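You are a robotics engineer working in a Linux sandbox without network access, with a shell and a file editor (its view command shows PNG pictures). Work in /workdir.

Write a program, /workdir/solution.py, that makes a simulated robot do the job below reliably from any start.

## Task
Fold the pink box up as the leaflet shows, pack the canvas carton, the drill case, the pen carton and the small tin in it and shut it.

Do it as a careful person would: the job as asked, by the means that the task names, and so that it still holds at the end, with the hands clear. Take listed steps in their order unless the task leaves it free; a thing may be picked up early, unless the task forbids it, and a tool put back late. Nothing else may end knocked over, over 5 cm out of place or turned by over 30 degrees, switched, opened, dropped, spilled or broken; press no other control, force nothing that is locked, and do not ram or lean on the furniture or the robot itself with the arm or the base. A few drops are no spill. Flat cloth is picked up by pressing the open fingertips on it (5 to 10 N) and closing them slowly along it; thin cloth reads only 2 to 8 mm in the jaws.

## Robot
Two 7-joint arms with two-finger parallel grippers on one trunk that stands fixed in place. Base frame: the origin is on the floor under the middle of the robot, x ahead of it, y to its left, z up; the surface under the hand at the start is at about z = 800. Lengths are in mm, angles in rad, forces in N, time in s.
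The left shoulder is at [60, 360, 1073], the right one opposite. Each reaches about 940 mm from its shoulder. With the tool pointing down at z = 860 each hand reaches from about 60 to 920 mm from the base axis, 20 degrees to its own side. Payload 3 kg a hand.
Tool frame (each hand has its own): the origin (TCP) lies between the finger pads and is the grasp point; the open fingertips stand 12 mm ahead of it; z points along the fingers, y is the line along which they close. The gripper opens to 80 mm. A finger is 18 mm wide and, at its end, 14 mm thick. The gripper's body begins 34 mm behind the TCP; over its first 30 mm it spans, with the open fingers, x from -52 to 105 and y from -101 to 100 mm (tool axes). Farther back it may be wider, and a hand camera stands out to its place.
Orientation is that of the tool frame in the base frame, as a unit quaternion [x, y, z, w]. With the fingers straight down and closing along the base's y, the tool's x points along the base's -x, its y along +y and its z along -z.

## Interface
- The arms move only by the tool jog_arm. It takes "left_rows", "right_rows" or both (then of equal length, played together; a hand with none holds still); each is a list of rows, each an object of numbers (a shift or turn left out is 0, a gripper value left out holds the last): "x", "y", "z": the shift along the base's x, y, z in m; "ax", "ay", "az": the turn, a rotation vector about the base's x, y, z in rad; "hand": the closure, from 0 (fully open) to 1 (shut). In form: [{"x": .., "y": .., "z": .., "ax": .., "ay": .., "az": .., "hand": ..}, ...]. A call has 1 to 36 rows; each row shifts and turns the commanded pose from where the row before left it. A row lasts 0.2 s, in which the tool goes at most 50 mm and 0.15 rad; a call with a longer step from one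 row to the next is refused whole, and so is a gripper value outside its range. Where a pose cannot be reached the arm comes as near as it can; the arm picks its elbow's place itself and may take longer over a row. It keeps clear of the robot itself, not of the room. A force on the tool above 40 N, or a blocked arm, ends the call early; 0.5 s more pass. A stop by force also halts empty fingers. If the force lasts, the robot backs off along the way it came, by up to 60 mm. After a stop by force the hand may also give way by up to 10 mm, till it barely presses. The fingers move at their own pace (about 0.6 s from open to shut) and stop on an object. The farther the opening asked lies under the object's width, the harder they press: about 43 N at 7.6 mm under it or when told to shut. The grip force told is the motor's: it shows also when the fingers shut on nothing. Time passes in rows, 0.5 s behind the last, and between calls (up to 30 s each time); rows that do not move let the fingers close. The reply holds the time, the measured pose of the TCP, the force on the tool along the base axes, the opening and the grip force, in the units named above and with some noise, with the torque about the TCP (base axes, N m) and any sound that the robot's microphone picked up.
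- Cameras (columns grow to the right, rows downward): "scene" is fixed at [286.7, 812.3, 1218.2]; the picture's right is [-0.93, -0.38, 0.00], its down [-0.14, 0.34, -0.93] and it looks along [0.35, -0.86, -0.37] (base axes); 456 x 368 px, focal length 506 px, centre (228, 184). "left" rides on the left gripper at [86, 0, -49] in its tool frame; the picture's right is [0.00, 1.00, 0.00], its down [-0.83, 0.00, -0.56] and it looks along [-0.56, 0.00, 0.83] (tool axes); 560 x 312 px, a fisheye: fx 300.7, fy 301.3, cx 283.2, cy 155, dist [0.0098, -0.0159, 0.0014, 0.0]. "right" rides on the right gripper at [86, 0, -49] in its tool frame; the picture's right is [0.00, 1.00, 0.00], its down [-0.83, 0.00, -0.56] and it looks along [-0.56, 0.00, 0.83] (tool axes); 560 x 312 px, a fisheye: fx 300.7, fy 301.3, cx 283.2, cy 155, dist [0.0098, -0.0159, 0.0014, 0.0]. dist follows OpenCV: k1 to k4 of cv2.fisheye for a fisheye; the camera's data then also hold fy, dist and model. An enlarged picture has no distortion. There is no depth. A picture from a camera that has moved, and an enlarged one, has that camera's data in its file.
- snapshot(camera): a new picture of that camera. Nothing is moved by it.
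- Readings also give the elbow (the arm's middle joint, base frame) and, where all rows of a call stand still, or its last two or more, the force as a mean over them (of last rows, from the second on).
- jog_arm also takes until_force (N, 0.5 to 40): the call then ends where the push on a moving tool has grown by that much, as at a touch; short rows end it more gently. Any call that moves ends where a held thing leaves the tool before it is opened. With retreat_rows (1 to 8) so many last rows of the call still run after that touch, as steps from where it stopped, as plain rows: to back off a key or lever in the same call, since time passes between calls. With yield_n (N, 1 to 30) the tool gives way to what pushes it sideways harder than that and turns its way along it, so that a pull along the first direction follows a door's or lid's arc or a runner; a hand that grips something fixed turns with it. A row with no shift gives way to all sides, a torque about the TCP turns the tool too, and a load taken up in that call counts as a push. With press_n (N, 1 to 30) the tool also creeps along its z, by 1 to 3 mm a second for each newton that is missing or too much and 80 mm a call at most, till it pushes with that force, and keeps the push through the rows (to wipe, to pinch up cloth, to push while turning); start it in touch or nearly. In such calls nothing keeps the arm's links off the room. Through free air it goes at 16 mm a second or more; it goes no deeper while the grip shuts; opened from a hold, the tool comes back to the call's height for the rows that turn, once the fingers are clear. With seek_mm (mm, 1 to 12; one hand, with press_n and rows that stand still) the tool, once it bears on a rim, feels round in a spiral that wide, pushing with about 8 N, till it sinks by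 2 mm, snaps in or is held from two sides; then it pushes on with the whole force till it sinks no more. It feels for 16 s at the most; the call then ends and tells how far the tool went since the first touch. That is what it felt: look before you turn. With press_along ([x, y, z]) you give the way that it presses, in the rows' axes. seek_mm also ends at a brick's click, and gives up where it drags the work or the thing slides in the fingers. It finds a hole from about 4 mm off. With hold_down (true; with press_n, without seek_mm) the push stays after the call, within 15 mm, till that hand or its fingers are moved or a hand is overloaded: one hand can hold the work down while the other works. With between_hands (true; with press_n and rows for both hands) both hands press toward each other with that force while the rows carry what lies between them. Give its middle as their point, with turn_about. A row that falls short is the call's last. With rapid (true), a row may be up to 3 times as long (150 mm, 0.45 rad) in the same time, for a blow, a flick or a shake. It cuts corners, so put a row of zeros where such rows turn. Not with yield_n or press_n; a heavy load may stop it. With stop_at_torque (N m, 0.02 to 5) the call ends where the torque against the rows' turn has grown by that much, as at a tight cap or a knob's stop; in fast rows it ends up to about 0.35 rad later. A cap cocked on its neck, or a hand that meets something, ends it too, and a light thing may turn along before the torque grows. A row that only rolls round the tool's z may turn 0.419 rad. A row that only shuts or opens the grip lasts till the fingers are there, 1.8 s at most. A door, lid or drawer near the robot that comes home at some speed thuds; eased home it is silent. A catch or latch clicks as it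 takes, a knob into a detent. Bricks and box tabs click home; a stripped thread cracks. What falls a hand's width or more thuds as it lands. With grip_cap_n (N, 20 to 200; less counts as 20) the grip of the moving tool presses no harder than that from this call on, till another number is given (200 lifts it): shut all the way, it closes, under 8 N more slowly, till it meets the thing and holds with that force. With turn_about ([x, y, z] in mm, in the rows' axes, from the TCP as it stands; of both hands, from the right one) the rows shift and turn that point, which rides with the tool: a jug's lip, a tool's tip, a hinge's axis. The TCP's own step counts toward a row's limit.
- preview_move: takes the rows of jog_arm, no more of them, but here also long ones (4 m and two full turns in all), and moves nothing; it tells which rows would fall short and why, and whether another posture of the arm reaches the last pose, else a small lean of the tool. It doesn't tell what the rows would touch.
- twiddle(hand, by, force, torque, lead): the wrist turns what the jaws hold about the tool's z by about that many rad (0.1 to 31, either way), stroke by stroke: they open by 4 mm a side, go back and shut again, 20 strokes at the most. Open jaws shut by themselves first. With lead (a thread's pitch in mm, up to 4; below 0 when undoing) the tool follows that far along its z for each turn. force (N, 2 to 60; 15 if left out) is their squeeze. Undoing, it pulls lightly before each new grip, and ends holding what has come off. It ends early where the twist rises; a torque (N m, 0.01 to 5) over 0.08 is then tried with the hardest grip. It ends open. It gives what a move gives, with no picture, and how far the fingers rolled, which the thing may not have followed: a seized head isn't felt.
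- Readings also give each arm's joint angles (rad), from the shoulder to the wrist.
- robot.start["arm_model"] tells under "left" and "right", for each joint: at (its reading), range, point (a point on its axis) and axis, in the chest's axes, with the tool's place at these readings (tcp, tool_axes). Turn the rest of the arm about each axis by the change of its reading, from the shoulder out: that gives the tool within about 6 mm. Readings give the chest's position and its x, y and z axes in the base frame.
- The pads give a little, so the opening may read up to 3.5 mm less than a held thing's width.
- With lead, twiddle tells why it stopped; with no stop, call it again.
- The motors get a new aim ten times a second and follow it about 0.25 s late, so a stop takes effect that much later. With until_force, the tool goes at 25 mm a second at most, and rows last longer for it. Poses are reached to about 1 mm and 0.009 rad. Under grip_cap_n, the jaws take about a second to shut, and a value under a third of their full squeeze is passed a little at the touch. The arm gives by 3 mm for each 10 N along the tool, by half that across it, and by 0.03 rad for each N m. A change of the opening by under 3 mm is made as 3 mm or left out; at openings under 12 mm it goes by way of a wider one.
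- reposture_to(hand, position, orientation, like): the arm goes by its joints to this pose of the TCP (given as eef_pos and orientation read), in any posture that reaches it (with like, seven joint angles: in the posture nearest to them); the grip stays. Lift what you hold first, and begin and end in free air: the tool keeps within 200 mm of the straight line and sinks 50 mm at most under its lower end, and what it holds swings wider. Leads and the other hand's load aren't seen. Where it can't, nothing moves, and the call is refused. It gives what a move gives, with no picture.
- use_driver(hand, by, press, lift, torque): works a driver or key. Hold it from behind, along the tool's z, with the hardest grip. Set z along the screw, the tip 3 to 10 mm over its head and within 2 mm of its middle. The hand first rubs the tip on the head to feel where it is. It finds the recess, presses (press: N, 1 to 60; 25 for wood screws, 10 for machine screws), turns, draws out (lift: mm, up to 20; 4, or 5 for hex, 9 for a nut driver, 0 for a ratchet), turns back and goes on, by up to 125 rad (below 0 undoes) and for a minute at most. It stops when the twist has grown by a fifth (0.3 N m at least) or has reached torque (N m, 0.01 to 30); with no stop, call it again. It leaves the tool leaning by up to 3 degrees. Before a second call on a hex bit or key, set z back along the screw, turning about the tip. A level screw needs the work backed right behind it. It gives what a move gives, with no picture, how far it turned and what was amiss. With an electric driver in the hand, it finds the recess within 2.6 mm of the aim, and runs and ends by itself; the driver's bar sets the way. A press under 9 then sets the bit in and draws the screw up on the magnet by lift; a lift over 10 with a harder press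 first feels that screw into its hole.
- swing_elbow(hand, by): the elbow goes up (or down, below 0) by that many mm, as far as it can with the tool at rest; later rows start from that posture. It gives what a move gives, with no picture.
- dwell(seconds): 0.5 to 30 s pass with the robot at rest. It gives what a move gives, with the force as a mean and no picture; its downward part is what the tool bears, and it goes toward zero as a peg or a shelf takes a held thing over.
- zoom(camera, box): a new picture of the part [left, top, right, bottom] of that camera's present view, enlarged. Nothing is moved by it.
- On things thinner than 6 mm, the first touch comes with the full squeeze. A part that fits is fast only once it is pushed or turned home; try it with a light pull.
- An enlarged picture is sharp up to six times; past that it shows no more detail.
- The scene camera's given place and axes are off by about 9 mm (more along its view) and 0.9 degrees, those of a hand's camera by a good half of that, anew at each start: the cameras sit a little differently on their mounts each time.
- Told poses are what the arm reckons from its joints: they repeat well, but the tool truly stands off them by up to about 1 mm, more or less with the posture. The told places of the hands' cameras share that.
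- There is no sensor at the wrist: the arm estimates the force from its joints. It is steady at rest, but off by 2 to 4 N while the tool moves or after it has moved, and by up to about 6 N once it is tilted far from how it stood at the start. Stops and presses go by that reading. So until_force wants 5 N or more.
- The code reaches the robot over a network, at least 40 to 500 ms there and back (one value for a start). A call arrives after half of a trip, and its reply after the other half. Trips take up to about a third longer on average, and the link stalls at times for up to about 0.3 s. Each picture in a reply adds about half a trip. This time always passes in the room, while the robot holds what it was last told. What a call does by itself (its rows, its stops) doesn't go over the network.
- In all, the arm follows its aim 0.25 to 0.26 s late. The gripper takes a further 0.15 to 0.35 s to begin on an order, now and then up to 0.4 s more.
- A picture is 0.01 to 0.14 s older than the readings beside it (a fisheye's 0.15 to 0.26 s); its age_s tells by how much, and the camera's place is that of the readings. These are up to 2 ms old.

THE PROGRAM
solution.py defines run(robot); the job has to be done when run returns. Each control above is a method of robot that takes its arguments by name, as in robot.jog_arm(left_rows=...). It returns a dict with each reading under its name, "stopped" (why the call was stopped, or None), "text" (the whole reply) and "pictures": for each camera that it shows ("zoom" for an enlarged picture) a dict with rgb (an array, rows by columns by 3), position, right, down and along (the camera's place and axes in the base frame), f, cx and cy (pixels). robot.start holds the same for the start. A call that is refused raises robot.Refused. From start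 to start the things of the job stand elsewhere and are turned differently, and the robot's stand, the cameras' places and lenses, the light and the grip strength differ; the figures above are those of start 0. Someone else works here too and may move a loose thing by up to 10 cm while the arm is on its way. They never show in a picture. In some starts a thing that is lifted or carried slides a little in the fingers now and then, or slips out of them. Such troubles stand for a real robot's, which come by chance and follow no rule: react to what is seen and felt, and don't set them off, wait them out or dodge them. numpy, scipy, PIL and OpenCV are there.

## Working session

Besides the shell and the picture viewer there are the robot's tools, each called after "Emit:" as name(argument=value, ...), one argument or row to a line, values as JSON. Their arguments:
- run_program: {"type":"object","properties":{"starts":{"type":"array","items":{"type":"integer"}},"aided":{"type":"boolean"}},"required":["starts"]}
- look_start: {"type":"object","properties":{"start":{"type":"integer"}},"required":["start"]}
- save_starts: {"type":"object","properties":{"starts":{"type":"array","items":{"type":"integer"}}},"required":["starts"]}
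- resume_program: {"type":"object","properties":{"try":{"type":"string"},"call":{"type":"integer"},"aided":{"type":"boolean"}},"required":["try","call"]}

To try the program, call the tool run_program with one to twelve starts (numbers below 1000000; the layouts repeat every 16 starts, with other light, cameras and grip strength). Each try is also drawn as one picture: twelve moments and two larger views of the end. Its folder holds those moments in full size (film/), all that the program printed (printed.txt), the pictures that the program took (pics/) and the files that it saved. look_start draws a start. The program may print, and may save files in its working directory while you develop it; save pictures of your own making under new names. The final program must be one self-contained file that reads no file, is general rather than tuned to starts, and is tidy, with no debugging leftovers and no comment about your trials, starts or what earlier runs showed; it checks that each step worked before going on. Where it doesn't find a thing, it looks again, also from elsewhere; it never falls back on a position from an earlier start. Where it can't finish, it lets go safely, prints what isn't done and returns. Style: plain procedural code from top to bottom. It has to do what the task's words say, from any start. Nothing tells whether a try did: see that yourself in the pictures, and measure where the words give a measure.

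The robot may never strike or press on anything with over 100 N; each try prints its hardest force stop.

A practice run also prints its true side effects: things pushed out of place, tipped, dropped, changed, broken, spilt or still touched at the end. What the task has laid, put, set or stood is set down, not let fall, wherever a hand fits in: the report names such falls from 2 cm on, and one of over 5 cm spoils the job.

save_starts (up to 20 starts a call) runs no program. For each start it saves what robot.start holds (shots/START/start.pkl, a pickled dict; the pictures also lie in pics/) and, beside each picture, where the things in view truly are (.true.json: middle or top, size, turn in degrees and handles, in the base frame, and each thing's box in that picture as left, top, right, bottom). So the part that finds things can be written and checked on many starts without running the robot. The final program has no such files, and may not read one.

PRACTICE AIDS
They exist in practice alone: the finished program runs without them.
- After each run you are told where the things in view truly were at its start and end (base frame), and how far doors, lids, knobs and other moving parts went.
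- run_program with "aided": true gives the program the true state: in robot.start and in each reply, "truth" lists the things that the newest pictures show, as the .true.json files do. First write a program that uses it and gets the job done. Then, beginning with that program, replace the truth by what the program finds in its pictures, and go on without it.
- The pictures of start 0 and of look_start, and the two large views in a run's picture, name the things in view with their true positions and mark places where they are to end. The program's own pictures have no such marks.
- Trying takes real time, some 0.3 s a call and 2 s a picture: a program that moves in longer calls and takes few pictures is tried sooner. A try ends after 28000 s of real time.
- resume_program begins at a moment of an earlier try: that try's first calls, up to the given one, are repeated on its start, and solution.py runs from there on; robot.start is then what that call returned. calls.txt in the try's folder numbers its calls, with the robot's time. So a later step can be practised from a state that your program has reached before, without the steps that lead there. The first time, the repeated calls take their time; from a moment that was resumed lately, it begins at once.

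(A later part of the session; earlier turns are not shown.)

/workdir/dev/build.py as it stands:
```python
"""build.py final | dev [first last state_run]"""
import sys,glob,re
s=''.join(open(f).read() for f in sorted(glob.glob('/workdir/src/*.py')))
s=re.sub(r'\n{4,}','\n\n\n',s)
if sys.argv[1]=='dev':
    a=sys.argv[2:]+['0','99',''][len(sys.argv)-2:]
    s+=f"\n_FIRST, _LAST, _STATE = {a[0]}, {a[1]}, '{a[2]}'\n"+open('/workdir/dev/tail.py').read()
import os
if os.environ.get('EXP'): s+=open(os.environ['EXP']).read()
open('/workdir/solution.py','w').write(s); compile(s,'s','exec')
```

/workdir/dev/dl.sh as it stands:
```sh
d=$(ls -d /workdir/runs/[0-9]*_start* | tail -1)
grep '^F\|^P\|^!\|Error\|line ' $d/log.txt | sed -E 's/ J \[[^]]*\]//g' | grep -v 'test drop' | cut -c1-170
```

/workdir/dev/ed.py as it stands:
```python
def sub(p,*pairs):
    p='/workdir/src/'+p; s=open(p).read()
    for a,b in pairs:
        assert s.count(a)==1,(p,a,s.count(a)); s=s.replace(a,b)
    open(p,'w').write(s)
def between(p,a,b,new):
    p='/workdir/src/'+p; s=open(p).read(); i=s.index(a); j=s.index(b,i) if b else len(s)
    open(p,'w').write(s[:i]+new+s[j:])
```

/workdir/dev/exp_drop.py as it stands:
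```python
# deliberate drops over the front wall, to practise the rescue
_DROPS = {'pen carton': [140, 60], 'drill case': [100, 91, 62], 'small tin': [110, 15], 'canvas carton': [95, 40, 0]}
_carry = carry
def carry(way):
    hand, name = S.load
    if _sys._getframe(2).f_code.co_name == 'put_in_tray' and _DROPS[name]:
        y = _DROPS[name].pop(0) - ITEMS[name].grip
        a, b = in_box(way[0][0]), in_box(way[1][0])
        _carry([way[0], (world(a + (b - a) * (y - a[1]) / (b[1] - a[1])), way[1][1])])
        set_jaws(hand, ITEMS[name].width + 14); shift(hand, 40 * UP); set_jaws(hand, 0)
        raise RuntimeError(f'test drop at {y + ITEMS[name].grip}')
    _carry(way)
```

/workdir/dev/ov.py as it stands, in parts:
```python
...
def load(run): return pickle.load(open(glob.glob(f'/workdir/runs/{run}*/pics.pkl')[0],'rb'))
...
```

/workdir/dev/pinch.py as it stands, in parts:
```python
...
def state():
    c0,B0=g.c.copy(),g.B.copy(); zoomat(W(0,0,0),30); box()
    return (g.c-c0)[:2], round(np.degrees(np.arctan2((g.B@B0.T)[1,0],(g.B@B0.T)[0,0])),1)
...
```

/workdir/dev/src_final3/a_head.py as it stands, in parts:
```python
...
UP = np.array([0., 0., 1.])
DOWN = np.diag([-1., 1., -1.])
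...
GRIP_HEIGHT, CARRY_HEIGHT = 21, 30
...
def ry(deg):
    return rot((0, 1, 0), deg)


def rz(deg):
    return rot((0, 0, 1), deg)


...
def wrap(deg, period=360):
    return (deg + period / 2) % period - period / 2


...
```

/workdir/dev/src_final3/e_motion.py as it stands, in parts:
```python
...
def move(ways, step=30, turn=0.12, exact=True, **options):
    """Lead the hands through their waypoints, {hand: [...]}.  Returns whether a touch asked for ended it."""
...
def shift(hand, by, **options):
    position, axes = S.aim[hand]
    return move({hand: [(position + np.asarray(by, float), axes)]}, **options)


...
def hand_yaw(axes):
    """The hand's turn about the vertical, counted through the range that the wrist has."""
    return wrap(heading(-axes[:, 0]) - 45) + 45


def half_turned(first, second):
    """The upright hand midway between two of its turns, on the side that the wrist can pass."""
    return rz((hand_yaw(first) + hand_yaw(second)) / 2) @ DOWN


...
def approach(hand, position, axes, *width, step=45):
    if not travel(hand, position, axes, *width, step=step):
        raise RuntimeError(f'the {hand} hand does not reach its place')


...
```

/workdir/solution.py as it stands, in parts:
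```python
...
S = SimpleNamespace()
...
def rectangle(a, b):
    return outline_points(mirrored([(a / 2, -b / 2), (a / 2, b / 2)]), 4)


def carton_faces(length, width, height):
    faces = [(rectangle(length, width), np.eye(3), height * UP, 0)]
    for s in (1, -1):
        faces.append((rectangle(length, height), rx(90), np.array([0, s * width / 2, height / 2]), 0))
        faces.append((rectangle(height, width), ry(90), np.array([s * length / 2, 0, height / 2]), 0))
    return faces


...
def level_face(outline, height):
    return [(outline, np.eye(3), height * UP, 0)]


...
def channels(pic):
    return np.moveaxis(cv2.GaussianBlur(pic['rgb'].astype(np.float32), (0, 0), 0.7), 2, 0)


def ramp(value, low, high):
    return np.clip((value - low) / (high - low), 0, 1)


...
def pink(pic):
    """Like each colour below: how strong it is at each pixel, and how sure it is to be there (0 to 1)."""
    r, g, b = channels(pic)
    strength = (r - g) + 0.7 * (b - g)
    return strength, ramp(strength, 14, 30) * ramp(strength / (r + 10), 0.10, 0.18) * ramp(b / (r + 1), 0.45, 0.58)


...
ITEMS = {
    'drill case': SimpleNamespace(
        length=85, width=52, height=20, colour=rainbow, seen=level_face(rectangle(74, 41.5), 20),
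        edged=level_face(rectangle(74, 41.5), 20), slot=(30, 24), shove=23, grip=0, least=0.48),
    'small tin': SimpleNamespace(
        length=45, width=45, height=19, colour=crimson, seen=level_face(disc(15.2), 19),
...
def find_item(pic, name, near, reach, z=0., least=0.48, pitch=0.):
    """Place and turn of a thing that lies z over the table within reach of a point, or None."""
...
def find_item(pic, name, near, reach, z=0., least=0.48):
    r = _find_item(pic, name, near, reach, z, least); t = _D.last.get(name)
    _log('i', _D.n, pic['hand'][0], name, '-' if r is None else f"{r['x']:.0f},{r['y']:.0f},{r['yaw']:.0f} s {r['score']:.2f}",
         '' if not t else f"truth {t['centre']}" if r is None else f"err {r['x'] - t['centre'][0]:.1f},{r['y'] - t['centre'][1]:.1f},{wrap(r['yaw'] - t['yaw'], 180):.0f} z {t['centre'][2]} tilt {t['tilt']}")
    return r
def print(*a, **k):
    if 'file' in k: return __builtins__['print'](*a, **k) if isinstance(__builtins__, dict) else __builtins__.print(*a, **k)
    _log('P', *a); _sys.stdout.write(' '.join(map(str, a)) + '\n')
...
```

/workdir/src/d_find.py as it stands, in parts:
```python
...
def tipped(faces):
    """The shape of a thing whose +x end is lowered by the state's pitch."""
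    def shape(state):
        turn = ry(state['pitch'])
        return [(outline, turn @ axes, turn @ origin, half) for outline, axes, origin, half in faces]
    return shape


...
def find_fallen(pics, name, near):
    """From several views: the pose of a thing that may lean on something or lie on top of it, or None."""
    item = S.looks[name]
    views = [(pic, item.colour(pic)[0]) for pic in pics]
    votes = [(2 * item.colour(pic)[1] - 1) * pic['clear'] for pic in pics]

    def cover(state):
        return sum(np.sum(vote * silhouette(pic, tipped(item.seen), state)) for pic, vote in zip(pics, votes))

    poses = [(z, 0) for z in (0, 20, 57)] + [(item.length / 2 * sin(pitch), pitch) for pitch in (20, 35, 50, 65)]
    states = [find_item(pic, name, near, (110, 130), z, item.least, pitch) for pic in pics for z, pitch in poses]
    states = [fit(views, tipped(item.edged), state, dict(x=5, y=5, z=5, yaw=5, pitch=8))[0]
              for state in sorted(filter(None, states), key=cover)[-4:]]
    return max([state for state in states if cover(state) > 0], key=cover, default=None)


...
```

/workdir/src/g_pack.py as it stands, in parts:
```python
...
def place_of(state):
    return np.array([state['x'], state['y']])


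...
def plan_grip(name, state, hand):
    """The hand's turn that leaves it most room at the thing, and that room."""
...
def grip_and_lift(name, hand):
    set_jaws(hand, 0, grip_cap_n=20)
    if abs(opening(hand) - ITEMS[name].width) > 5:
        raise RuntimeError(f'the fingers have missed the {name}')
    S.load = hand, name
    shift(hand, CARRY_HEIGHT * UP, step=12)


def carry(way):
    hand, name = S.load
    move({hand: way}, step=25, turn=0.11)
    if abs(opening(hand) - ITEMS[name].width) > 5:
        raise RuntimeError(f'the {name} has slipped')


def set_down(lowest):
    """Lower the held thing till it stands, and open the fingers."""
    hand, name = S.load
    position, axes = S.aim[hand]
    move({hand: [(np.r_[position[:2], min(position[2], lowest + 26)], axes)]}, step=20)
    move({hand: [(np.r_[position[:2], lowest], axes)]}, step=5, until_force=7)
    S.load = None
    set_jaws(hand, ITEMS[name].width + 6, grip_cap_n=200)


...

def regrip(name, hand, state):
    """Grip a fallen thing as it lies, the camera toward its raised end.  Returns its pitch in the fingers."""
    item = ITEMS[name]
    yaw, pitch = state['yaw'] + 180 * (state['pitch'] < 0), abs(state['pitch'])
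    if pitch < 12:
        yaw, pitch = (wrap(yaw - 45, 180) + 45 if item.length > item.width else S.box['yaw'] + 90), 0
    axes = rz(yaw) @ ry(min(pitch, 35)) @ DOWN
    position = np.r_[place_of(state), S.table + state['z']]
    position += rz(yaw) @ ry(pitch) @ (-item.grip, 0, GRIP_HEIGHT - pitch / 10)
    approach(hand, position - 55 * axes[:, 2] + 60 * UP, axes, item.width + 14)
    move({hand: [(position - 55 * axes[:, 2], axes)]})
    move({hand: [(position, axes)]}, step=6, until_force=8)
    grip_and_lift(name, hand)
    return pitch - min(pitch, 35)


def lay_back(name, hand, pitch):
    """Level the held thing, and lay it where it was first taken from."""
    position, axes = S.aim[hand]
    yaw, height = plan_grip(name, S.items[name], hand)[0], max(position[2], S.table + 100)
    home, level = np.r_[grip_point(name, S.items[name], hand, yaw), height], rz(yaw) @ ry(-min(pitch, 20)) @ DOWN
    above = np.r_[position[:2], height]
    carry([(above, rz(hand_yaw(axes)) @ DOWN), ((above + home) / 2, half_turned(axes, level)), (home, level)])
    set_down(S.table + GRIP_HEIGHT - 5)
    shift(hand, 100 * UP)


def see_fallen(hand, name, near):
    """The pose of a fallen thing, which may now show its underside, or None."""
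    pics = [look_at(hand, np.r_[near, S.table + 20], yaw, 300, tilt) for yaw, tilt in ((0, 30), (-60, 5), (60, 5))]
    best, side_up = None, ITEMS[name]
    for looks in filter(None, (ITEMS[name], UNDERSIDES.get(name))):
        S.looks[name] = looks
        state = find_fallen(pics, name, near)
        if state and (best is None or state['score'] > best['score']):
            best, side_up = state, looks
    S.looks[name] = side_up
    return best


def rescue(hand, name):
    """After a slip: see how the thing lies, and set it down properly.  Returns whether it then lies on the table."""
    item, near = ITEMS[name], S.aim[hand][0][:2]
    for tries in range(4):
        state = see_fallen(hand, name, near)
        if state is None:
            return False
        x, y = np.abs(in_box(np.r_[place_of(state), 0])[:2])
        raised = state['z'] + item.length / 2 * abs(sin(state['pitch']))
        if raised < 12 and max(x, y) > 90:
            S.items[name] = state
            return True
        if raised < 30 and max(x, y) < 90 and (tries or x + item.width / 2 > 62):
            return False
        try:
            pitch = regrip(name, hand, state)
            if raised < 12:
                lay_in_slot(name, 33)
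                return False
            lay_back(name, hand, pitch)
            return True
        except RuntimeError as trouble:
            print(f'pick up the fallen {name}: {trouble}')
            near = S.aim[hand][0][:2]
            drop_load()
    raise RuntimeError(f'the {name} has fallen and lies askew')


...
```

```bash
cd /workdir && python dev/build.py final && cat > /tmp/pale.py <<'E'
import sys,pickle,numpy as np
sys.path.insert(0,'/workdir'); import solution as s
from solution import *
P=[p for r in ('079_start17','081_start18') for p in pickle.load(open(f'/workdir/runs/{r}/pics.pkl','rb')) if (r[:3]=='079' and p['n']>=311) or (r[:3]=='081' and 635<=p['n']<=722)]
def mk(lo,hi):
    def pale(pic):
        rgb = channels(pic); grey = rgb.mean(0)
        strength = grey - 3 * np.maximum(pink(pic)[0], 0)
        light = ramp(grey / np.percentile(grey, 95), lo, hi)
        return strength, light * (1 - pink(pic)[1]) * (1 - ramp((rgb.max(0) - rgb.min(0)) / (grey + 15), 0.2, 0.3))
    return pale
for lo,hi,faces in ((.55,.75,carton_faces(85,52,20)),(.55,.75,level_face(rectangle(85,52),20)),(.65,.85,level_face(rectangle(85,52),20)),(.4,.6,carton_faces(85,52,20))):
    out=[]
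    for p in P:
        t=p['truth'].get('drill case')
        if not t or t['tilt']<175: continue
        S.mount=p['mount']; S.table=p['table']; p['pic']['clear']=p['pic']['clear'].astype(np.float32)
        S.looks={'drill case':SimpleNamespace(**dict(vars(ITEMS['drill case']),colour=mk(lo,hi),seen=faces,edged=faces))}
        r=find_item(p['pic'],'drill case',np.array(t['centre'][:2])+(30,60),(140,200),t['centre'][2]-810,0.2)
        out.append(f"{p['n']}:"+('-' if not r else f"{r['score']:.2f}/{np.hypot(r['x']-t['centre'][0],r['y']-t['centre'][1]):.0f}"))
    print(lo,hi,len(faces),' '.join(out))
E
python /tmp/pale.py
```

```text
0.55 0.75 5 635:0.89/0 637:0.78/0 639:0.49/120 641:0.80/1 643:0.52/248 670:0.79/0 672:0.48/241 699:0.79/1 701:0.48/222 718:0.39/261 720:0.71/1 722:0.47/5
0.55 0.75 1 635:0.89/0 637:0.89/1 639:0.56/0 641:0.90/1 643:0.58/179 670:0.90/1 672:0.58/178 699:0.89/1 701:0.57/176 718:0.43/265 720:0.92/0 722:0.72/9
0.65 0.85 1 635:0.86/0 637:0.87/1 639:0.54/0 641:0.88/1 643:0.52/230 670:0.88/1 672:0.55/178 699:0.88/1 701:0.55/176 718:0.37/264 720:0.92/0 722:0.70/10
0.4 0.6 5 635:0.91/0 637:0.82/0 639:0.54/107 641:0.81/0 643:0.55/108 670:0.80/0 672:0.53/108 699:0.80/1 701:0.53/104 718:0.46/263 720:0.73/1 722:0.49/5
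```

```bash
cd /workdir && cat >> /tmp/pale.py <<'E'
faces=level_face(rectangle(85,52),20); ims=[]
for p in P:
    if p['n'] in (643,639,672,701):
        t=p['truth'].get('drill case'); S.mount=p['mount']
        S.looks={'drill case':SimpleNamespace(**dict(vars(ITEMS['drill case']),colour=mk(.55,.75),seen=faces,edged=faces))}
        r=find_item(p['pic'],'drill case',np.array(t['centre'][:2]),(40,40),0,0.2); print(p['n'],r['score'],r['x']-t['centre'][0],r['y']-t['centre'][1])
        if p['n'] in (643,639): ims.append(np.hstack([p['pic']['rgb'][:,:,::-1],np.dstack([mk(.55,.75)(p['pic'])[1]*255]*3).astype(np.uint8)]))
cv2.imwrite('/workdir/v/a.png',cv2.resize(np.vstack(ims),None,fx=.7,fy=.7))
E
python /tmp/pale.py | tail -4
```

```text
639 0.56414413 -0.0657140310139539 -0.074908865659566
643 0.5332351 -3.1496558174433176 -1.702523214668517
672 0.5419039 0.26216575228158945 0.1712172263827938
701 0.51928186 0.4748082347362015 0.5330976904006661
```

View /workdir/v/a.png

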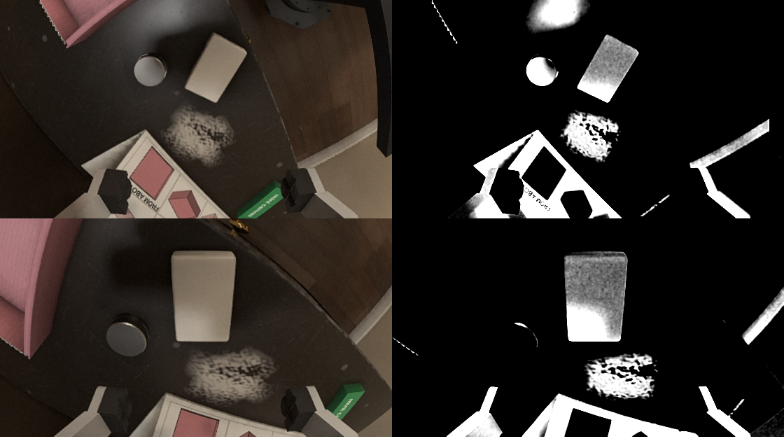

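```bash
cd /workdir && sed -i 's/(grey + 15), 0.2, 0.3))/(grey + 15), 0.32, 0.42))/' /tmp/pale.py src/c_vision.py && python /tmp/pale.py | sed -n '2p;5,8p' && python - <<'E'
import sys; sys.path.insert(0,'dev')
from ed import *
between('d_find.py','# The drill case is known','def tipped(','''# The drill case is known by its top; fallen upside down, it is plain white.
PLAIN_FACE = level_face(rectangle(85, 52), 20)
UNDERSIDES = {'drill case': SimpleNamespace(**dict(vars(ITEMS['drill case']), colour=pale,
                                                   seen=PLAIN_FACE, edged=PLAIN_FACE))}


''')
E
sed -i "s/^_DROPS = .*/_DROPS = {'pen carton': [140, 60], 'drill case': [100, 91, 62], 'small tin': [15], 'canvas carton': [95, 40, 0]}/" dev/exp_drop.py
EXP=dev/exp_drop.py python dev/build.py dev 9 10 061_start18
```

```text
0.55 0.75 1 635:0.89/0 637:0.89/1 639:0.89/0 641:0.90/1 643:0.90/4 670:0.90/1 672:0.90/4 699:0.89/1 701:0.90/3 718:0.89/1 720:0.92/0 722:0.73/10
639 0.88887984 -0.0657140310139539 -0.074908865659566
643 0.9038647 -3.1496558174433176 -1.702523214668517
672 0.89900315 -3.2640442025953007 -1.6388968943857378
701 0.8958764 -3.20696223391667 -1.336179046090642
```

Emit:
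resume_program(
  try="061_start18",
  call=276,
  aided=true,
)

```text
start 18: the program ran to its end; ended at 794 s after 184 calls; force stops 0; side effects: drill case was let fall 3 cm into its place; picture: runs/083_start18/film.png
truly, at the start (base frame, mm): pink box middle [642.0, -243.0, 801.0], turned 160.0 degrees; canvas carton middle [583.0, 284.0, 810.0], turned 29.0 degrees; pink box inside top [641.0, -244.0, 803.0], turned 160.0 degrees; drill case middle [590.0, 70.0, 810.0], turned -97.0 degrees; pen carton middle [523.0, 51.0, 809.0], turned -84.0 degrees; small tin middle [567.0, 177.0, 809.0], turned -8.0 degrees; leaflet middle [775.0, 206.0, 933.0], turned -88.0 degrees; pink box right side middle [531.0, -202.0, 801.0], turned to 0.0 degrees (shut 90.0, open 0.0); pink box right front ear middle [570.0, -96.0, 801.0], turned to -0.0 degrees (shut 90.0, open 0.0); pink box front wall middle [681.0, -137.0, 801.0], turned to -0.0 degrees (shut 90.0, open 0.0); pink box right back ear middle [492.0, -307.0, 801.0], turned to 0.0 degrees (shut 90.0, open 0.0); pink box back wall middle [603.0, -349.0, 801.0], turned to -0.0 degrees (shut 90.0, open 0.0); pink box wall top middle [692.0, -109.0, 801.0], turned to -0.0 degrees (shut 90.0, open 0.0); pink box inner wall middle [702.0, -81.0, 801.0], turned to -0.0 degrees (shut 90.0, open 0.0); pink box left side middle [753.0, -284.0, 801.0], turned to 0.0 degrees (shut 90.0, open 0.0); pink box left front ear middle [792.0, -178.0, 801.0], turned to -0.0 degrees (shut 90.0, open 0.0)
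truly, at the end (base frame, mm): pink box middle [583.0, -267.0, 801.0], turned 179.0 degrees; canvas carton middle [583.0, 284.0, 810.0], turned 29.0 degrees; pink box inside top [583.0, -268.0, 803.0], turned 179.0 degrees; drill case middle [592.0, -140.0, 842.0], turned 90.0 degrees; pen carton middle [517.0, -271.0, 812.0], turned 89.0 degrees; small tin middle [641.0, -318.0, 812.0], turned 45.0 degrees; pink box right lid wing middle [493.0, -490.0, 822.0], turned to 91.9 degrees (shut 90.0, open 0.0); pink box lid flap middle [578.0, -580.0, 821.0], turned to 62.0 degrees (shut 90.0, open 0.0); pink box right back ear middle [519.0, -350.0, 828.0], turned to 88.4 degrees (shut 90.0, open 0.0); pink box lid middle [579.0, -488.0, 802.0], turned to -0.4 degrees (shut 90.0, open 0.0); pink box back wall middle [581.0, -380.0, 802.0], turned to 0.3 degrees (shut 90.0, open 0.0); pink box left lid wing middle [666.0, -493.0, 822.0], turned to 91.1 degrees (shut 90.0, open 0.0); pink box left back ear middle [644.0, -352.0, 828.0], turned to 88.6 degrees (shut 90.0, open 0.0); pink box right side middle [491.0, -265.0, 828.0], turned to 90.0 degrees (shut 90.0, open 0.0); pink box left side middle [675.0, -268.0, 828.0], turned to 89.2 degrees (shut 90.0, open 0.0); pink box wall top middle [584.0, -183.0, 855.0], turned to 89.6 degrees (shut 90.0, open 0.0)
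truly, parts that move: pink box right side turns from 90 (shut) to 0 (open) degrees: 0 at the start, 0 to 90 on the way, 90 at the end; pink box right front ear turns from 90 (shut) to 0 (open) degrees: -0 at the start, -0 to 89.6 on the way, 89.6 at the end; pink box front wall turns from 90 (shut) to 0 (open) degrees: -0 at the start, -0 to 89.5 on the way, 89.5 at the end; pink box right back ear turns from 90 (shut) to 0 (open) degrees: 0 at the start, 0 to 88.4 on the way, 88.4 at the end; pink box back wall turns from 90 (shut) to 0 (open) degrees: -0 at the start, -0 to 0.4 on the way, 0.3 at the end; pink box wall top turns from 90 (shut) to 0 (open) degrees: -0 at the start, -0 to 89.6 on the way, 89.6 at the end; pink box inner wall turns from 90 (shut) to 0 (open) degrees: -0 at the start, -0 to 89.6 on the way, 89.6 at the end; pink box left side turns from 90 (shut) to 0 (open) degrees: 0 at the start, 0 to 89.2 on the way, 89.2 at the end
pack the small tin: test drop at 15
pack the pen carton: test drop at 140
pack the pen carton: test drop at 60
pack the drill case: test drop at 100
Stopped: the drill case is not to be seen.  Not done: pack the four things; shut the lid.
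```

```bash
cd /workdir && sh dev/dl.sh | grep -v 'changed by\|changed $' | cut -c1-140
```

```text
F 299 small tin [19.1 12.8 14.9] yaw 10 pitch 7 s 0.87 truth [19.3 13.4 11.7] yaw 51.0 tilt 0
F 344 pen carton [-26.  142.1  37.4] yaw 89 pitch 28 s 0.87 truth [-26.8 142.3  36.7] yaw -91.0 tilt 27
F 375 pen carton [-34.   56.2  48.2] yaw 270 pitch 37 s 0.89 truth [-34.9  55.1  47.7] yaw -90.0 tilt 38
F 434 drill case - truth [  5.1 127.   41.7] yaw 90.0 tilt 90
F 434 drill case - truth [  5.1 127.   41.7] yaw 90.0 tilt 90
P Stopped: the drill case is not to be seen.  Not done: pack the four things; shut the lid.
```

```bash
cd /workdir && python - <<'E'
import sys; sys.path.insert(0,'dev')
from ed import *
sub('d_find.py',("for pitch in (20, 35, 50, 65)]","for pitch in range(15, 91, 15)]"))
between('g_pack.py','def regrip(','def see_fallen','''def regrip(name, hand, state):
    """Grip a fallen thing as it lies, toward its raised end.  Returns its pitch and offset in the fingers."""
    item = ITEMS[name]
    yaw, pitch = state['yaw'] + 180 * (state['pitch'] < 0), abs(state['pitch'])
    if pitch < 12:
        yaw, pitch = (wrap(yaw - 45, 180) + 45 if item.length > item.width else S.box['yaw'] + 90), 0
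    axes, offset = rz(yaw) @ ry(min(pitch, 35)) @ DOWN, max(item.grip, item.length * pitch / 350)
    position = np.r_[place_of(state), S.table + state['z']]
    position += rz(yaw) @ ry(pitch) @ (-offset, 0, GRIP_HEIGHT - pitch / 10)
    approach(hand, position - 55 * axes[:, 2] + 60 * UP, axes, item.width + 14)
    move({hand: [(position - 55 * axes[:, 2], axes)]})
    move({hand: [(position, axes)]}, step=6, until_force=8)
    grip_and_lift(name, hand)
    return pitch - min(pitch, 35), offset


def lay_back(name, hand, pitch, offset):
    """Level the held thing, and lay it where it was first taken from."""
    position, axes = S.aim[hand]
    yaw, height = plan_grip(name, S.items[name], hand)[0], max(position[2], S.table + 100)
    above, level = np.r_[position[:2], height], rz(yaw) @ ry(-min(pitch, 20)) @ DOWN
    home = np.r_[place_of(S.items[name]), height] - rz(yaw) @ (offset, 0, 0)
    carry([(above, rz(hand_yaw(axes)) @ DOWN), ((above + home) / 2, half_turned(axes, level)), (home, level)])
    set_down(S.table + GRIP_HEIGHT - 5, 26 + pitch / 2)
    shift(hand, 100 * UP)


''')
sub('g_pack.py',("pitch = regrip(name, hand, state)","pitch, offset = regrip(name, hand, state)"),("lay_back(name, hand, pitch)\n","lay_back(name, hand, pitch, offset)\n"),
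("""def set_down(lowest):
    \"\"\"Lower the held thing till it stands, and open the fingers.\"\"\"""","""def set_down(lowest, feel=26):
    \"\"\"Lower the held thing, the last bit by feel, till it stands, and open the fingers.\"\"\""""),("lowest + 26)","lowest + feel)"))
E
EXP=dev/exp_drop.py python dev/build.py dev 9 10 061_start18
```

```text
(no output)
```

Emit:
resume_program(
  try="061_start18",
  call=276,
  aided=true,
)

```text
start 18: the program ran to its end; ended at 832 s after 207 calls; force stops 3, the hardest at 61 N; side effects: none; picture: runs/084_start18/film.png
truly, at the start (base frame, mm): pink box middle [642.0, -243.0, 801.0], turned 160.0 degrees; canvas carton middle [583.0, 284.0, 810.0], turned 29.0 degrees; pink box inside top [641.0, -244.0, 803.0], turned 160.0 degrees; drill case middle [590.0, 70.0, 810.0], turned -97.0 degrees; pen carton middle [523.0, 51.0, 809.0], turned -84.0 degrees; small tin middle [567.0, 177.0, 809.0], turned -8.0 degrees; leaflet middle [775.0, 206.0, 933.0], turned -88.0 degrees; pink box right side middle [531.0, -202.0, 801.0], turned to 0.0 degrees (shut 90.0, open 0.0); pink box right front ear middle [570.0, -96.0, 801.0], turned to -0.0 degrees (shut 90.0, open 0.0); pink box front wall middle [681.0, -137.0, 801.0], turned to -0.0 degrees (shut 90.0, open 0.0); pink box right back ear middle [492.0, -307.0, 801.0], turned to 0.0 degrees (shut 90.0, open 0.0); pink box back wall middle [603.0, -349.0, 801.0], turned to -0.0 degrees (shut 90.0, open 0.0); pink box wall top middle [692.0, -109.0, 801.0], turned to -0.0 degrees (shut 90.0, open 0.0); pink box inner wall middle [702.0, -81.0, 801.0], turned to -0.0 degrees (shut 90.0, open 0.0); pink box left side middle [753.0, -284.0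, 801.0], turned to 0.0 degrees (shut 90.0, open 0.0); pink box left front ear middle [792.0, -178.0, 801.0], turned to -0.0 degrees (shut 90.0, open 0.0)
truly, at the end (base frame, mm): pink box middle [583.0, -267.0, 801.0], turned 179.0 degrees; canvas carton middle [583.0, 284.0, 810.0], turned 29.0 degrees; pink box inside top [583.0, -268.0, 803.0], turned 179.0 degrees; drill case middle [595.0, -115.0, 842.0], turned -1.0 degrees; pen carton middle [516.0, -270.0, 812.0], turned 89.0 degrees; small tin middle [640.0, -318.0, 812.0], turned 47.0 degrees; pink box right lid wing middle [493.0, -490.0, 822.0], turned to 91.9 degrees (shut 90.0, open 0.0); pink box lid flap middle [578.0, -580.0, 821.0], turned to 62.0 degrees (shut 90.0, open 0.0); pink box right back ear middle [519.0, -350.0, 828.0], turned to 88.4 degrees (shut 90.0, open 0.0); pink box lid middle [579.0, -488.0, 802.0], turned to -0.1 degrees (shut 90.0, open 0.0); pink box back wall middle [581.0, -380.0, 802.0], turned to 0.1 degrees (shut 90.0, open 0.0); pink box left lid wing middle [666.0, -493.0, 822.0], turned to 91.1 degrees (shut 90.0, open 0.0); pink box right side middle [492.0, -265.0, 828.0], turned to 90.0 degrees (shut 90.0, open 0.0); pink box left back ear middle [644.0, -352.0, 828.0], turned to 88.6 degrees (shut 90.0, open 0.0); pink box left side middle [675.0, -268.0, 828.0], turned to 89.2 degrees (shut 90.0, open 0.0); pink box wall top middle [584.0, -183.0, 855.0], turned to 89.6 degrees (shut 90.0, open 0.0)
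truly, parts that move: pink box right side turns from 90 (shut) to 0 (open) degrees: 0 at the start, 0 to 90 on the way, 90 at the end; pink box right front ear turns from 90 (shut) to 0 (open) degrees: -0 at the start, -0 to 89.6 on the way, 89.6 at the end; pink box front wall turns from 90 (shut) to 0 (open) degrees: -0 at the start, -0 to 89.5 on the way, 89.5 at the end; pink box right back ear turns from 90 (shut) to 0 (open) degrees: 0 at the start, 0 to 88.4 on the way, 88.4 at the end; pink box back wall turns from 90 (shut) to 0 (open) degrees: -0 at the start, -0 to 0.2 on the way, 0.1 at the end; pink box wall top turns from 90 (shut) to 0 (open) degrees: -0 at the start, -0 to 89.6 on the way, 89.6 at the end; pink box inner wall turns from 90 (shut) to 0 (open) degrees: -0 at the start, -0 to 89.6 on the way, 89.6 at the end; pink box left side turns from 90 (shut) to 0 (open) degrees: 0 at the start, 0 to 89.2 on the way, 89.2 at the end
pack the small tin: test drop at 15
pack the pen carton: test drop at 140
pack the pen carton: test drop at 60
pack the drill case: test drop at 100
pack the drill case: stopped in row 5 (right hand): the force on the tool passed its limit at 61 N (the readings are from after the stop); the commanded pose is now the measured one
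pack the drill case: stopped in row 5 (right hand): the force on the tool passed its limit at 49 N (the readings are from after the stop); the commanded pose is now the measured one
pack the drill case: stopped in row 5 (right hand): the force on the tool passed its limit at 49 N (the readings are from after the stop); the commanded pose is now the measured one
Stopped: could not pack the drill case or the canvas carton.  Not done: pack the four things; shut the lid.
```

```bash
cd /workdir && sh dev/dl.sh | grep -v 'changed by\|changed $' | cut -c1-140
```

```text
F 299 small tin [18.5 13.6 14.7] yaw 50 pitch 5 s 0.85 truth [18.2 14.4 11.7] yaw 51.0 tilt 0
F 344 pen carton [-24.2 141.3  37. ] yaw 89 pitch 28 s 0.87 truth [-25.  142.1  36.7] yaw -91.0 tilt 28
F 375 pen carton [-35.2  57.1  48.2] yaw 268 pitch 37 s 0.80 truth [-36.1  55.8  48.7] yaw -91.0 tilt 38
F 434 drill case - truth [  1.6 146.1  41.7] yaw -79.0 tilt 90
F 434 drill case - truth [  1.6 146.1  41.7] yaw -79.0 tilt 90
! 444 drag_item<pack  r [ 21.9 144.7 100.2] F [ 0.5 -0.7  1.9] w 4.5 stopped in row 5 (right hand): the force on the tool passed its limit a
P pack the drill case: stopped in row 5 (right hand): the force on the tool passed its limit at 61 N (the readings are from after the stop);
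! 457 drag_item<pack  r [ 21.9 148.5  98.7] F [-2.2 -2.3  3.8] w 3.8 stopped in row 5 (right hand): the force on the tool passed its limit a
P pack the drill case: stopped in row 5 (right hand): the force on the tool passed its limit at 49 N (the readings are from after the stop);
! 470 drag_item<pack  r [ 24.6 150.9  98.4] F [-1.7 -1.5  3.1] w 4.7 stopped in row 5 (right hand): the force on the tool passed its limit a
P pack the drill case: stopped in row 5 (right hand): the force on the tool passed its limit at 49 N (the readings are from after the stop);
P Stopped: could not pack the drill case or the canvas carton.  Not done: pack the four things; shut the lid.
```

```bash
cd /workdir && ls && wc -l src/*.py && cat src/g_pack.py
```

```text
dev
pics
runs
shots
solution.py
src
start0
v
   59 src/a_head.py
   84 src/b_model.py
  237 src/c_vision.py
  145 src/d_find.py
  205 src/e_motion.py
  453 src/f_fold.py
  392 src/g_pack.py
  139 src/h_lid.py
   41 src/z_run.py
 1755 total


# ---------------------------------------------------------------- planning a grip

HAND_BODY = np.array([(x, s * y) for x, y in ((32, 102), (105, 45), (-32, 102), (-52, 45)) for s in (1, -1)])


def footprint(centre, yaw, length, width):
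    corners = np.array([(1, 1), (1, -1), (-1, -1), (-1, 1)]) * (length / 2, width / 2)
    return centre + corners @ rz(yaw)[:2, :2].T


def item_corners(name, state):
    return footprint(place_of(state), state['yaw'], ITEMS[name].length, ITEMS[name].width)


def place_of(state):
    return np.array([state['x'], state['y']])


def gap_between(a, b):
    """The gap between two convex outlines; below 0 where they overlap."""
    gaps = []
    for first, second in ((a, b), (b, a)):
        hull = cv2.convexHull(first.astype(np.float32))[:, 0]
        for side in np.roll(hull, -1, 0) - hull:
            normal = unit((side[1], -side[0]))
            gaps.append((second @ normal).min() - (first @ normal).max())
    return max(gaps)


def room_among_things(name, outline):
    others = [item_corners(other, state) for other, state in S.items.items() if other != name]
    return min(gap_between(outline, other) for other in others + [tray_corners()])


def tray_corners():
    return footprint(place_of(S.box), S.box['yaw'], 186, 176)


def grip_point(name, state, hand, yaw):
    offset = ITEMS[name].grip if hand == 'right' else 0
    return place_of(state) - offset * np.array([cos(yaw), sin(yaw)])


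def plan_grip(name, state, hand):
    """The hand's turn that leaves it most room at the thing, and that room."""
    item = ITEMS[name]
    yaws = wrap(state['yaw'], 180) + np.array([0, -180, 180]) if item.length > item.width else np.arange(-90, 91, 15)
    plans = []
    for yaw in yaws[np.abs(yaws) <= 110]:
        tcp = grip_point(name, state, hand, yaw)
        body = tcp + HAND_BODY @ (rz(yaw) @ DOWN)[:2, :2].T
        room = min(room_among_things(name, footprint(tcp, yaw, 20, item.width + 50)),
                   gap_between(body, tray_corners()),
                   max(S.leaflet[0] + 10 - body[:, 0].max(), S.leaflet[1] - 25 - body[:, 1].max()),
                   785 - np.linalg.norm(tcp - SHOULDER[hand]))
        plans.append((min(room, 12) - abs(yaw + 30 * SIDE[hand]) / 100, yaw, room))
    return max(plans)[1:]


def plan_hand_over(name):
    """A free spot where the left hand can lay the thing and the right one can take it, or None."""
    def room_at(spot):
        corners = item_corners(name, spot)
        room = min(20, room_among_things(name, corners), corners[:, 0].min() - S.edge)
        for hand in HANDS:
            if room > 5:
                room = min(room, plan_grip(name, spot, hand)[1])
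        return room

    turns = (0., 45., -45., 90.) if ITEMS[name].length > ITEMS[name].width else (0.,)
    spots = [dict(x=S.edge + x, y=y, yaw=yaw) for yaw in turns
             for y in (-20, 20, 60, 100, 140, -60, -100, -140) for x in (100, 80, 120, 55)]
    free = [spot for spot in spots if room_at(spot) > 5]
    return max(free, key=lambda spot: room_at(spot) - abs(spot['yaw']) / 4, default=None)


def plan_drag(name, helps):
    """The shortest free shift of the thing to a place of which helps says yes, or None."""
    state = S.items[name]
    for length in range(20, 121, 15):
        for direction in (180, 210, 150, 240, 120, 270, 90, 315, 45, 0):
            by = length * np.array([cos(direction), sin(direction)])
            goal = dict(state, x=state['x'] + by[0], y=state['y'] + by[1])
            start, end = item_corners(name, state), item_corners(name, goal)
            if (end[:, 0].min() > S.edge + 5 and end[:, 0].max() < S.leaflet[0] - 15
                    and room_among_things(name, np.r_[start + 0.3 * by, end]) > 4 and helps(goal)):
                return by
    return None


# ---------------------------------------------------------------- handling the things

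def find_on_table(name):
    """Look for a thing where it last was, then all over the table."""
    views = [(S.edge + 110, y) for y in (40, 200, -120, S.lane - 230)]
    if name in S.items:
        views.insert(0, place_of(S.items.pop(name)))
    for near in views:
        pic = look_at('right', np.array([S.edge + 110, min(near[1], 190), S.table]), 15, 380, 10)
        state = find_item(pic, name, (S.edge + 110, near[1]), (140, 210))
        if state and gap_between(item_corners(name, state), tray_corners()) > -5:
            S.items[name] = state
            return True
    return False


def find_in_tray(name):
    """Where the thing lies in the tray, as (X, Y, turn from the Y axis), or None."""
    for y, distance, tilt in ((0, 310, 30), (-50, 340, 20), (40, 380, 12)):
        pic = see_box(at=(0, y, 0), distance=distance, tilt=tilt)
        state = find_item(pic, name, place_of(S.box), (76, 70), 3, ITEMS[name].least)
        if state:
            turn = wrap(state['yaw'] - S.box['yaw'] - 90, 180) if ITEMS[name].length > ITEMS[name].width else 0
            return (*in_box(np.r_[place_of(state), 0])[:2], turn)
    return None


def drag_item(name, by):
    """Draw a thing over the table with the shut fingertips pressed on its top."""
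    state, item = S.items[name], ITEMS[name]
    hand = 'right' if np.linalg.norm(place_of(state) - SHOULDER['right']) < 780 else 'left'
    take_turn(hand)
    axes = ry(-10) @ DOWN
    start = np.r_[place_of(state) - 3 * unit(by), S.table + item.height] - axes @ (8.6, 0, 12.3)
    approach(hand, start + 90 * UP, axes, 4)
    move({hand: [(start + 8 * UP, axes)]}, step=15)
    if move({hand: [(start - 8 * UP, axes)]}, step=4, until_force=6):
        move({hand: [(start - 5 * UP, axes), (start - 5 * UP + np.r_[1.1 * by, 0], axes)]}, step=8)
    shift(hand, 90 * UP)
    state.update(x=state['x'] + by[0], y=state['y'] + by[1])


def take_turn(hand):
    """Only one hand at a time works among the things."""
    other = 'left' if hand == 'right' else 'right'
    if np.linalg.norm(S.aim[other][0] - PARK[other]) > 10:
        park(other)


def pick_up(name, hand):
    """Look at the thing from just above it, grip it gently and lift it a little."""
    item = ITEMS[name]
    take_turn(hand)
    for _ in range(3):
        state = S.items[name]
        yaw, room = plan_grip(name, state, hand)
        if room < 0:
            raise RuntimeError(f'no room to grip the {name}')
        axes = rz(yaw) @ DOWN
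        for height in (130, 190):
            approach(hand, np.r_[grip_point(name, state, hand, yaw), S.table + height], axes, 80)
            seen = find_item(take_picture(hand), name, place_of(state), (40, 40))
            if seen:
                break
        else:
            raise RuntimeError(f'the {name} is no longer where it was')
        S.items[name] = seen
        if np.linalg.norm(place_of(seen) - place_of(state)) < 8 and abs(plan_grip(name, seen, hand)[0] - yaw) < 20:
            break
    yaw, room = plan_grip(name, seen, hand)
    if room < -4:
        raise RuntimeError(f'no room to grip the {name}')
    position, axes = np.r_[grip_point(name, seen, hand, yaw), S.table + GRIP_HEIGHT], rz(yaw) @ DOWN
    move({hand: [(position + 85 * UP, axes, item.width + 18), (position + 24 * UP, axes)]}, step=25, turn=0.148)
    if move({hand: [(position, axes)]}, step=6, until_force=8):
        raise RuntimeError(f'the fingers have come down on the {name}')
    grip_and_lift(name, hand)


def grip_and_lift(name, hand):
    set_jaws(hand, 0, grip_cap_n=20)
    if abs(opening(hand) - ITEMS[name].width) > 5:
        raise RuntimeError(f'the fingers have missed the {name}')
    S.load = hand, name
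    shift(hand, CARRY_HEIGHT * UP, step=12)


def carry(way):
    hand, name = S.load
    move({hand: way}, step=25, turn=0.11)
    if abs(opening(hand) - ITEMS[name].width) > 5:
        raise RuntimeError(f'the {name} has slipped')


def set_down(lowest, feel=26):
    """Lower the held thing, the last bit by feel, till it stands, and open the fingers."""
    hand, name = S.load
    position, axes = S.aim[hand]
    move({hand: [(np.r_[position[:2], min(position[2], lowest + feel)], axes)]}, step=20)
    move({hand: [(np.r_[position[:2], lowest], axes)]}, step=5, until_force=7)
    S.load = None
    set_jaws(hand, ITEMS[name].width + 6, grip_cap_n=200)


def hand_over(name, spot):
    """The left hand brings a far thing within the right hand's reach."""
    pick_up(name, 'left')
    position, axes = S.aim['left']
    midway = np.array([S.edge + 85, (position[1] + spot['y']) / 2, position[2]])
    turned = rz(plan_grip(name, spot, 'left')[0]) @ DOWN
    carry([(midway, half_turned(axes, turned)), (np.r_[place_of(spot), position[2]], turned)])
    set_down(S.table + GRIP_HEIGHT - 1)
    shift('left', 100 * UP)
    S.items[name] = spot


def shove(name, x, y):
    """With shut fingers, push a thing that lies at (x, y) in the tray to its side wall."""
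    item = ITEMS[name]
    s, axes = np.sign(item.shove), box_axes() @ rz(90) @ DOWN
    begin, end = x - s * (item.width / 2 + 21), item.slot[0] + item.shove - s * (item.width / 2 + 11.5)
    move({'right': [(world((begin, y, max(46, in_box(S.aim['right'][0])[2]))), axes)]})
    set_jaws('right', 0)
    if not move({'right': [(world((begin, y, 25)), axes)]}, step=6, until_force=8):
        move({'right': [(world((end, y, 25)), axes), (world((end - 4 * s, y, 29)), axes)]}, step=8)


def lay_in_slot(name, height):
    item = ITEMS[name]
    inside = box_axes() @ rz(90) @ DOWN
    slot = world((item.slot[0], item.slot[1] - item.grip, GRIP_HEIGHT + height))
    carry([(np.r_[S.aim['right'][0][:2], slot[2]], inside), (slot, inside)])
    set_down(S.table + GRIP_HEIGHT + 3)
    if item.shove:
        shift('right', 22 * UP)
        shove(name, *item.slot)
    shift('right', 90 * UP)


def put_in_tray(name):
    pick_up(name, 'right')
    position, axes = S.aim['right']
    inside = box_axes() @ rz(90) @ DOWN
    staging = np.r_[S.edge + 90, S.box['y'] + 200, position[2]]
    carry([(staging, axes), (staging, half_turned(axes, inside)), (staging, inside)])
    lay_in_slot(name, 70)
    del S.items[name]


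def regrip(name, hand, state):
    """Grip a fallen thing as it lies, toward its raised end.  Returns its pitch and offset in the fingers."""
    item = ITEMS[name]
    yaw, pitch = state['yaw'] + 180 * (state['pitch'] < 0), abs(state['pitch'])
    if pitch < 12:
        yaw, pitch = (wrap(yaw - 45, 180) + 45 if item.length > item.width else S.box['yaw'] + 90), 0
    axes, offset = rz(yaw) @ ry(min(pitch, 35)) @ DOWN, max(item.grip, item.length * pitch / 350)
    position = np.r_[place_of(state), S.table + state['z']]
    position += rz(yaw) @ ry(pitch) @ (-offset, 0, GRIP_HEIGHT - pitch / 10)
    approach(hand, position - 55 * axes[:, 2] + 60 * UP, axes, item.width + 14)
    move({hand: [(position - 55 * axes[:, 2], axes)]})
    move({hand: [(position, axes)]}, step=6, until_force=8)
    grip_and_lift(name, hand)
    return pitch - min(pitch, 35), offset


def lay_back(name, hand, pitch, offset):
    """Level the held thing, and lay it where it was first taken from."""
    position, axes = S.aim[hand]
    yaw, height = plan_grip(name, S.items[name], hand)[0], max(position[2], S.table + 100)
    above, level = np.r_[position[:2], height], rz(yaw) @ ry(-min(pitch, 20)) @ DOWN
    home = np.r_[place_of(S.items[name]), height] - rz(yaw) @ (offset, 0, 0)
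    carry([(above, rz(hand_yaw(axes)) @ DOWN), ((above + home) / 2, half_turned(axes, level)), (home, level)])
    set_down(S.table + GRIP_HEIGHT - 5, 26 + pitch / 2)
    shift(hand, 100 * UP)


def see_fallen(hand, name, near):
    """The pose of a fallen thing, which may now show its underside, or None."""
    pics = [look_at(hand, np.r_[near, S.table + 20], yaw, 300, tilt) for yaw, tilt in ((0, 30), (-60, 5), (60, 5))]
    best, side_up = None, ITEMS[name]
    for looks in filter(None, (ITEMS[name], UNDERSIDES.get(name))):
        S.looks[name] = looks
        state = find_fallen(pics, name, near)
        if state and (best is None or state['score'] > best['score']):
            best, side_up = state, looks
    S.looks[name] = side_up
    return best


def rescue(hand, name):
    """After a slip: see how the thing lies, and set it down properly.  Returns whether it then lies on the table."""
    item, near = ITEMS[name], S.aim[hand][0][:2]
    for tries in range(4):
        state = see_fallen(hand, name, near)
        if state is None:
            return False
        x, y = np.abs(in_box(np.r_[place_of(state), 0])[:2])
        raised = state['z'] + item.length / 2 * abs(sin(state['pitch']))
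        if raised < 12 and max(x, y) > 90:
            S.items[name] = state
            return True
        if raised < 30 and max(x, y) < 90 and (tries or x + item.width / 2 > 62):
            return False
        try:
            pitch, offset = regrip(name, hand, state)
            if raised < 12:
                lay_in_slot(name, 33)
                return False
            lay_back(name, hand, pitch, offset)
            return True
        except RuntimeError as trouble:
            print(f'pick up the fallen {name}: {trouble}')
            near = S.aim[hand][0][:2]
            drop_load()
    raise RuntimeError(f'the {name} has fallen and lies askew')


def lies_well(name, x, y, turn):
    """Whether the thing leaves the wings and the flap their room, and the middle of the tray free."""
    item = ITEMS[name]
    corners = footprint(np.array([x, y]), 90 + turn, item.length, item.width)
    inside = np.abs(corners[:, 0]).max() < 85.5 and -85 < corners[:, 1].min() and corners[:, 1].max() < 75
    return inside and (not item.shove or abs(x) > abs(item.slot[0] + item.shove) - 4)


def next_move(waiting):
    """The simplest thing to do next: into the tray, over to the right hand, or out of a tight place."""
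    ready = [name for name in waiting if name != 'canvas carton'] or list(waiting)
    ready.sort(key=lambda name: S.items[name]['y'])
    for name in ready:
        if plan_grip(name, S.items[name], 'right')[1] > 3:
            return name, put_in_tray, ()
    spots = {name: plan_hand_over(name) for name in ready}
    for name in ready:
        if spots[name] and plan_grip(name, S.items[name], 'left')[1] > 3:
            return name, hand_over, (spots[name],)
    for name in ready:
        hands = HANDS if spots[name] else ['right']
        by = plan_drag(name, lambda goal: max(plan_grip(name, goal, hand)[1] for hand in hands) > 10)
        if by is not None:
            return name, drag_item, (by,)
    for name in sorted(waiting, key=lambda name: S.items[name]['y']):
        room = room_among_things(name, item_corners(name, S.items[name]))
        by = plan_drag(name, lambda goal: room_among_things(name, item_corners(name, goal)) > room + 15)
        if by is not None:
            return name, drag_item, (by,)
    raise RuntimeError('no room to grip ' + ' or '.join('the ' + name for name in ready))


def drop_load():
    """After trouble: put down what is still held, and take the hands up."""
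    if S.load:
        (hand, name), S.load = S.load, None
        S.aim[hand] = position, _ = measured(hand)
        if opening(hand) > ITEMS[name].width - 8:
            shift(hand, (S.table + GRIP_HEIGHT - position[2]) * UP, step=5, until_force=7)
    for hand in HANDS:
        set_jaws(hand, opening(hand) + 6, grip_cap_n=200)
        if S.aim[hand][0][2] < S.table + 110:
            shift(hand, (S.table + 130 - S.aim[hand][0][2]) * UP, exact=False)


def pack():
    waiting, knocks = list(ITEMS), 0
    place_tray(100, 0, (0, -60, 0), slack=12)
    for _ in range(30):
        take_turn('right')
        pic = look_at('right', np.array([S.edge + 110, 110, S.table]), 10, 420, 10)
        for name in list(waiting):
            state = find_item(pic, name, (S.edge + 110, 130), (140, 300))
            if state:
                S.items[name] = state
        for name in [name for name in waiting if name not in S.items]:
            if not find_on_table(name):
                raise RuntimeError(f'the {name} is not to be seen')
        name, action, details = next_move(waiting)
        try:
            action(name, *details)
        except RuntimeError as trouble:
            print(f'pack the {name}: {trouble}')
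            load, knocks = S.load, knocks + ('passed its limit' in str(trouble))
            drop_load()
            if knocks > 2:
                break
            if not (load and rescue(*load)):
                del S.items[name]
        if name not in S.items:
            take_turn('right')
            place = find_in_tray(name)
            for _ in range(2):
                if place and ITEMS[name].shove and not lies_well(name, *place):
                    approach('right', world((place[0], place[1], 110)), box_axes() @ rz(90) @ DOWN, 0)
                    shove(name, *place[:2])
                    shift('right', 90 * UP)
                    place = find_in_tray(name)
            if place:
                waiting.remove(name)
        if not waiting:
            return
    raise RuntimeError('could not pack ' + ' or '.join('the ' + name for name in waiting))
```

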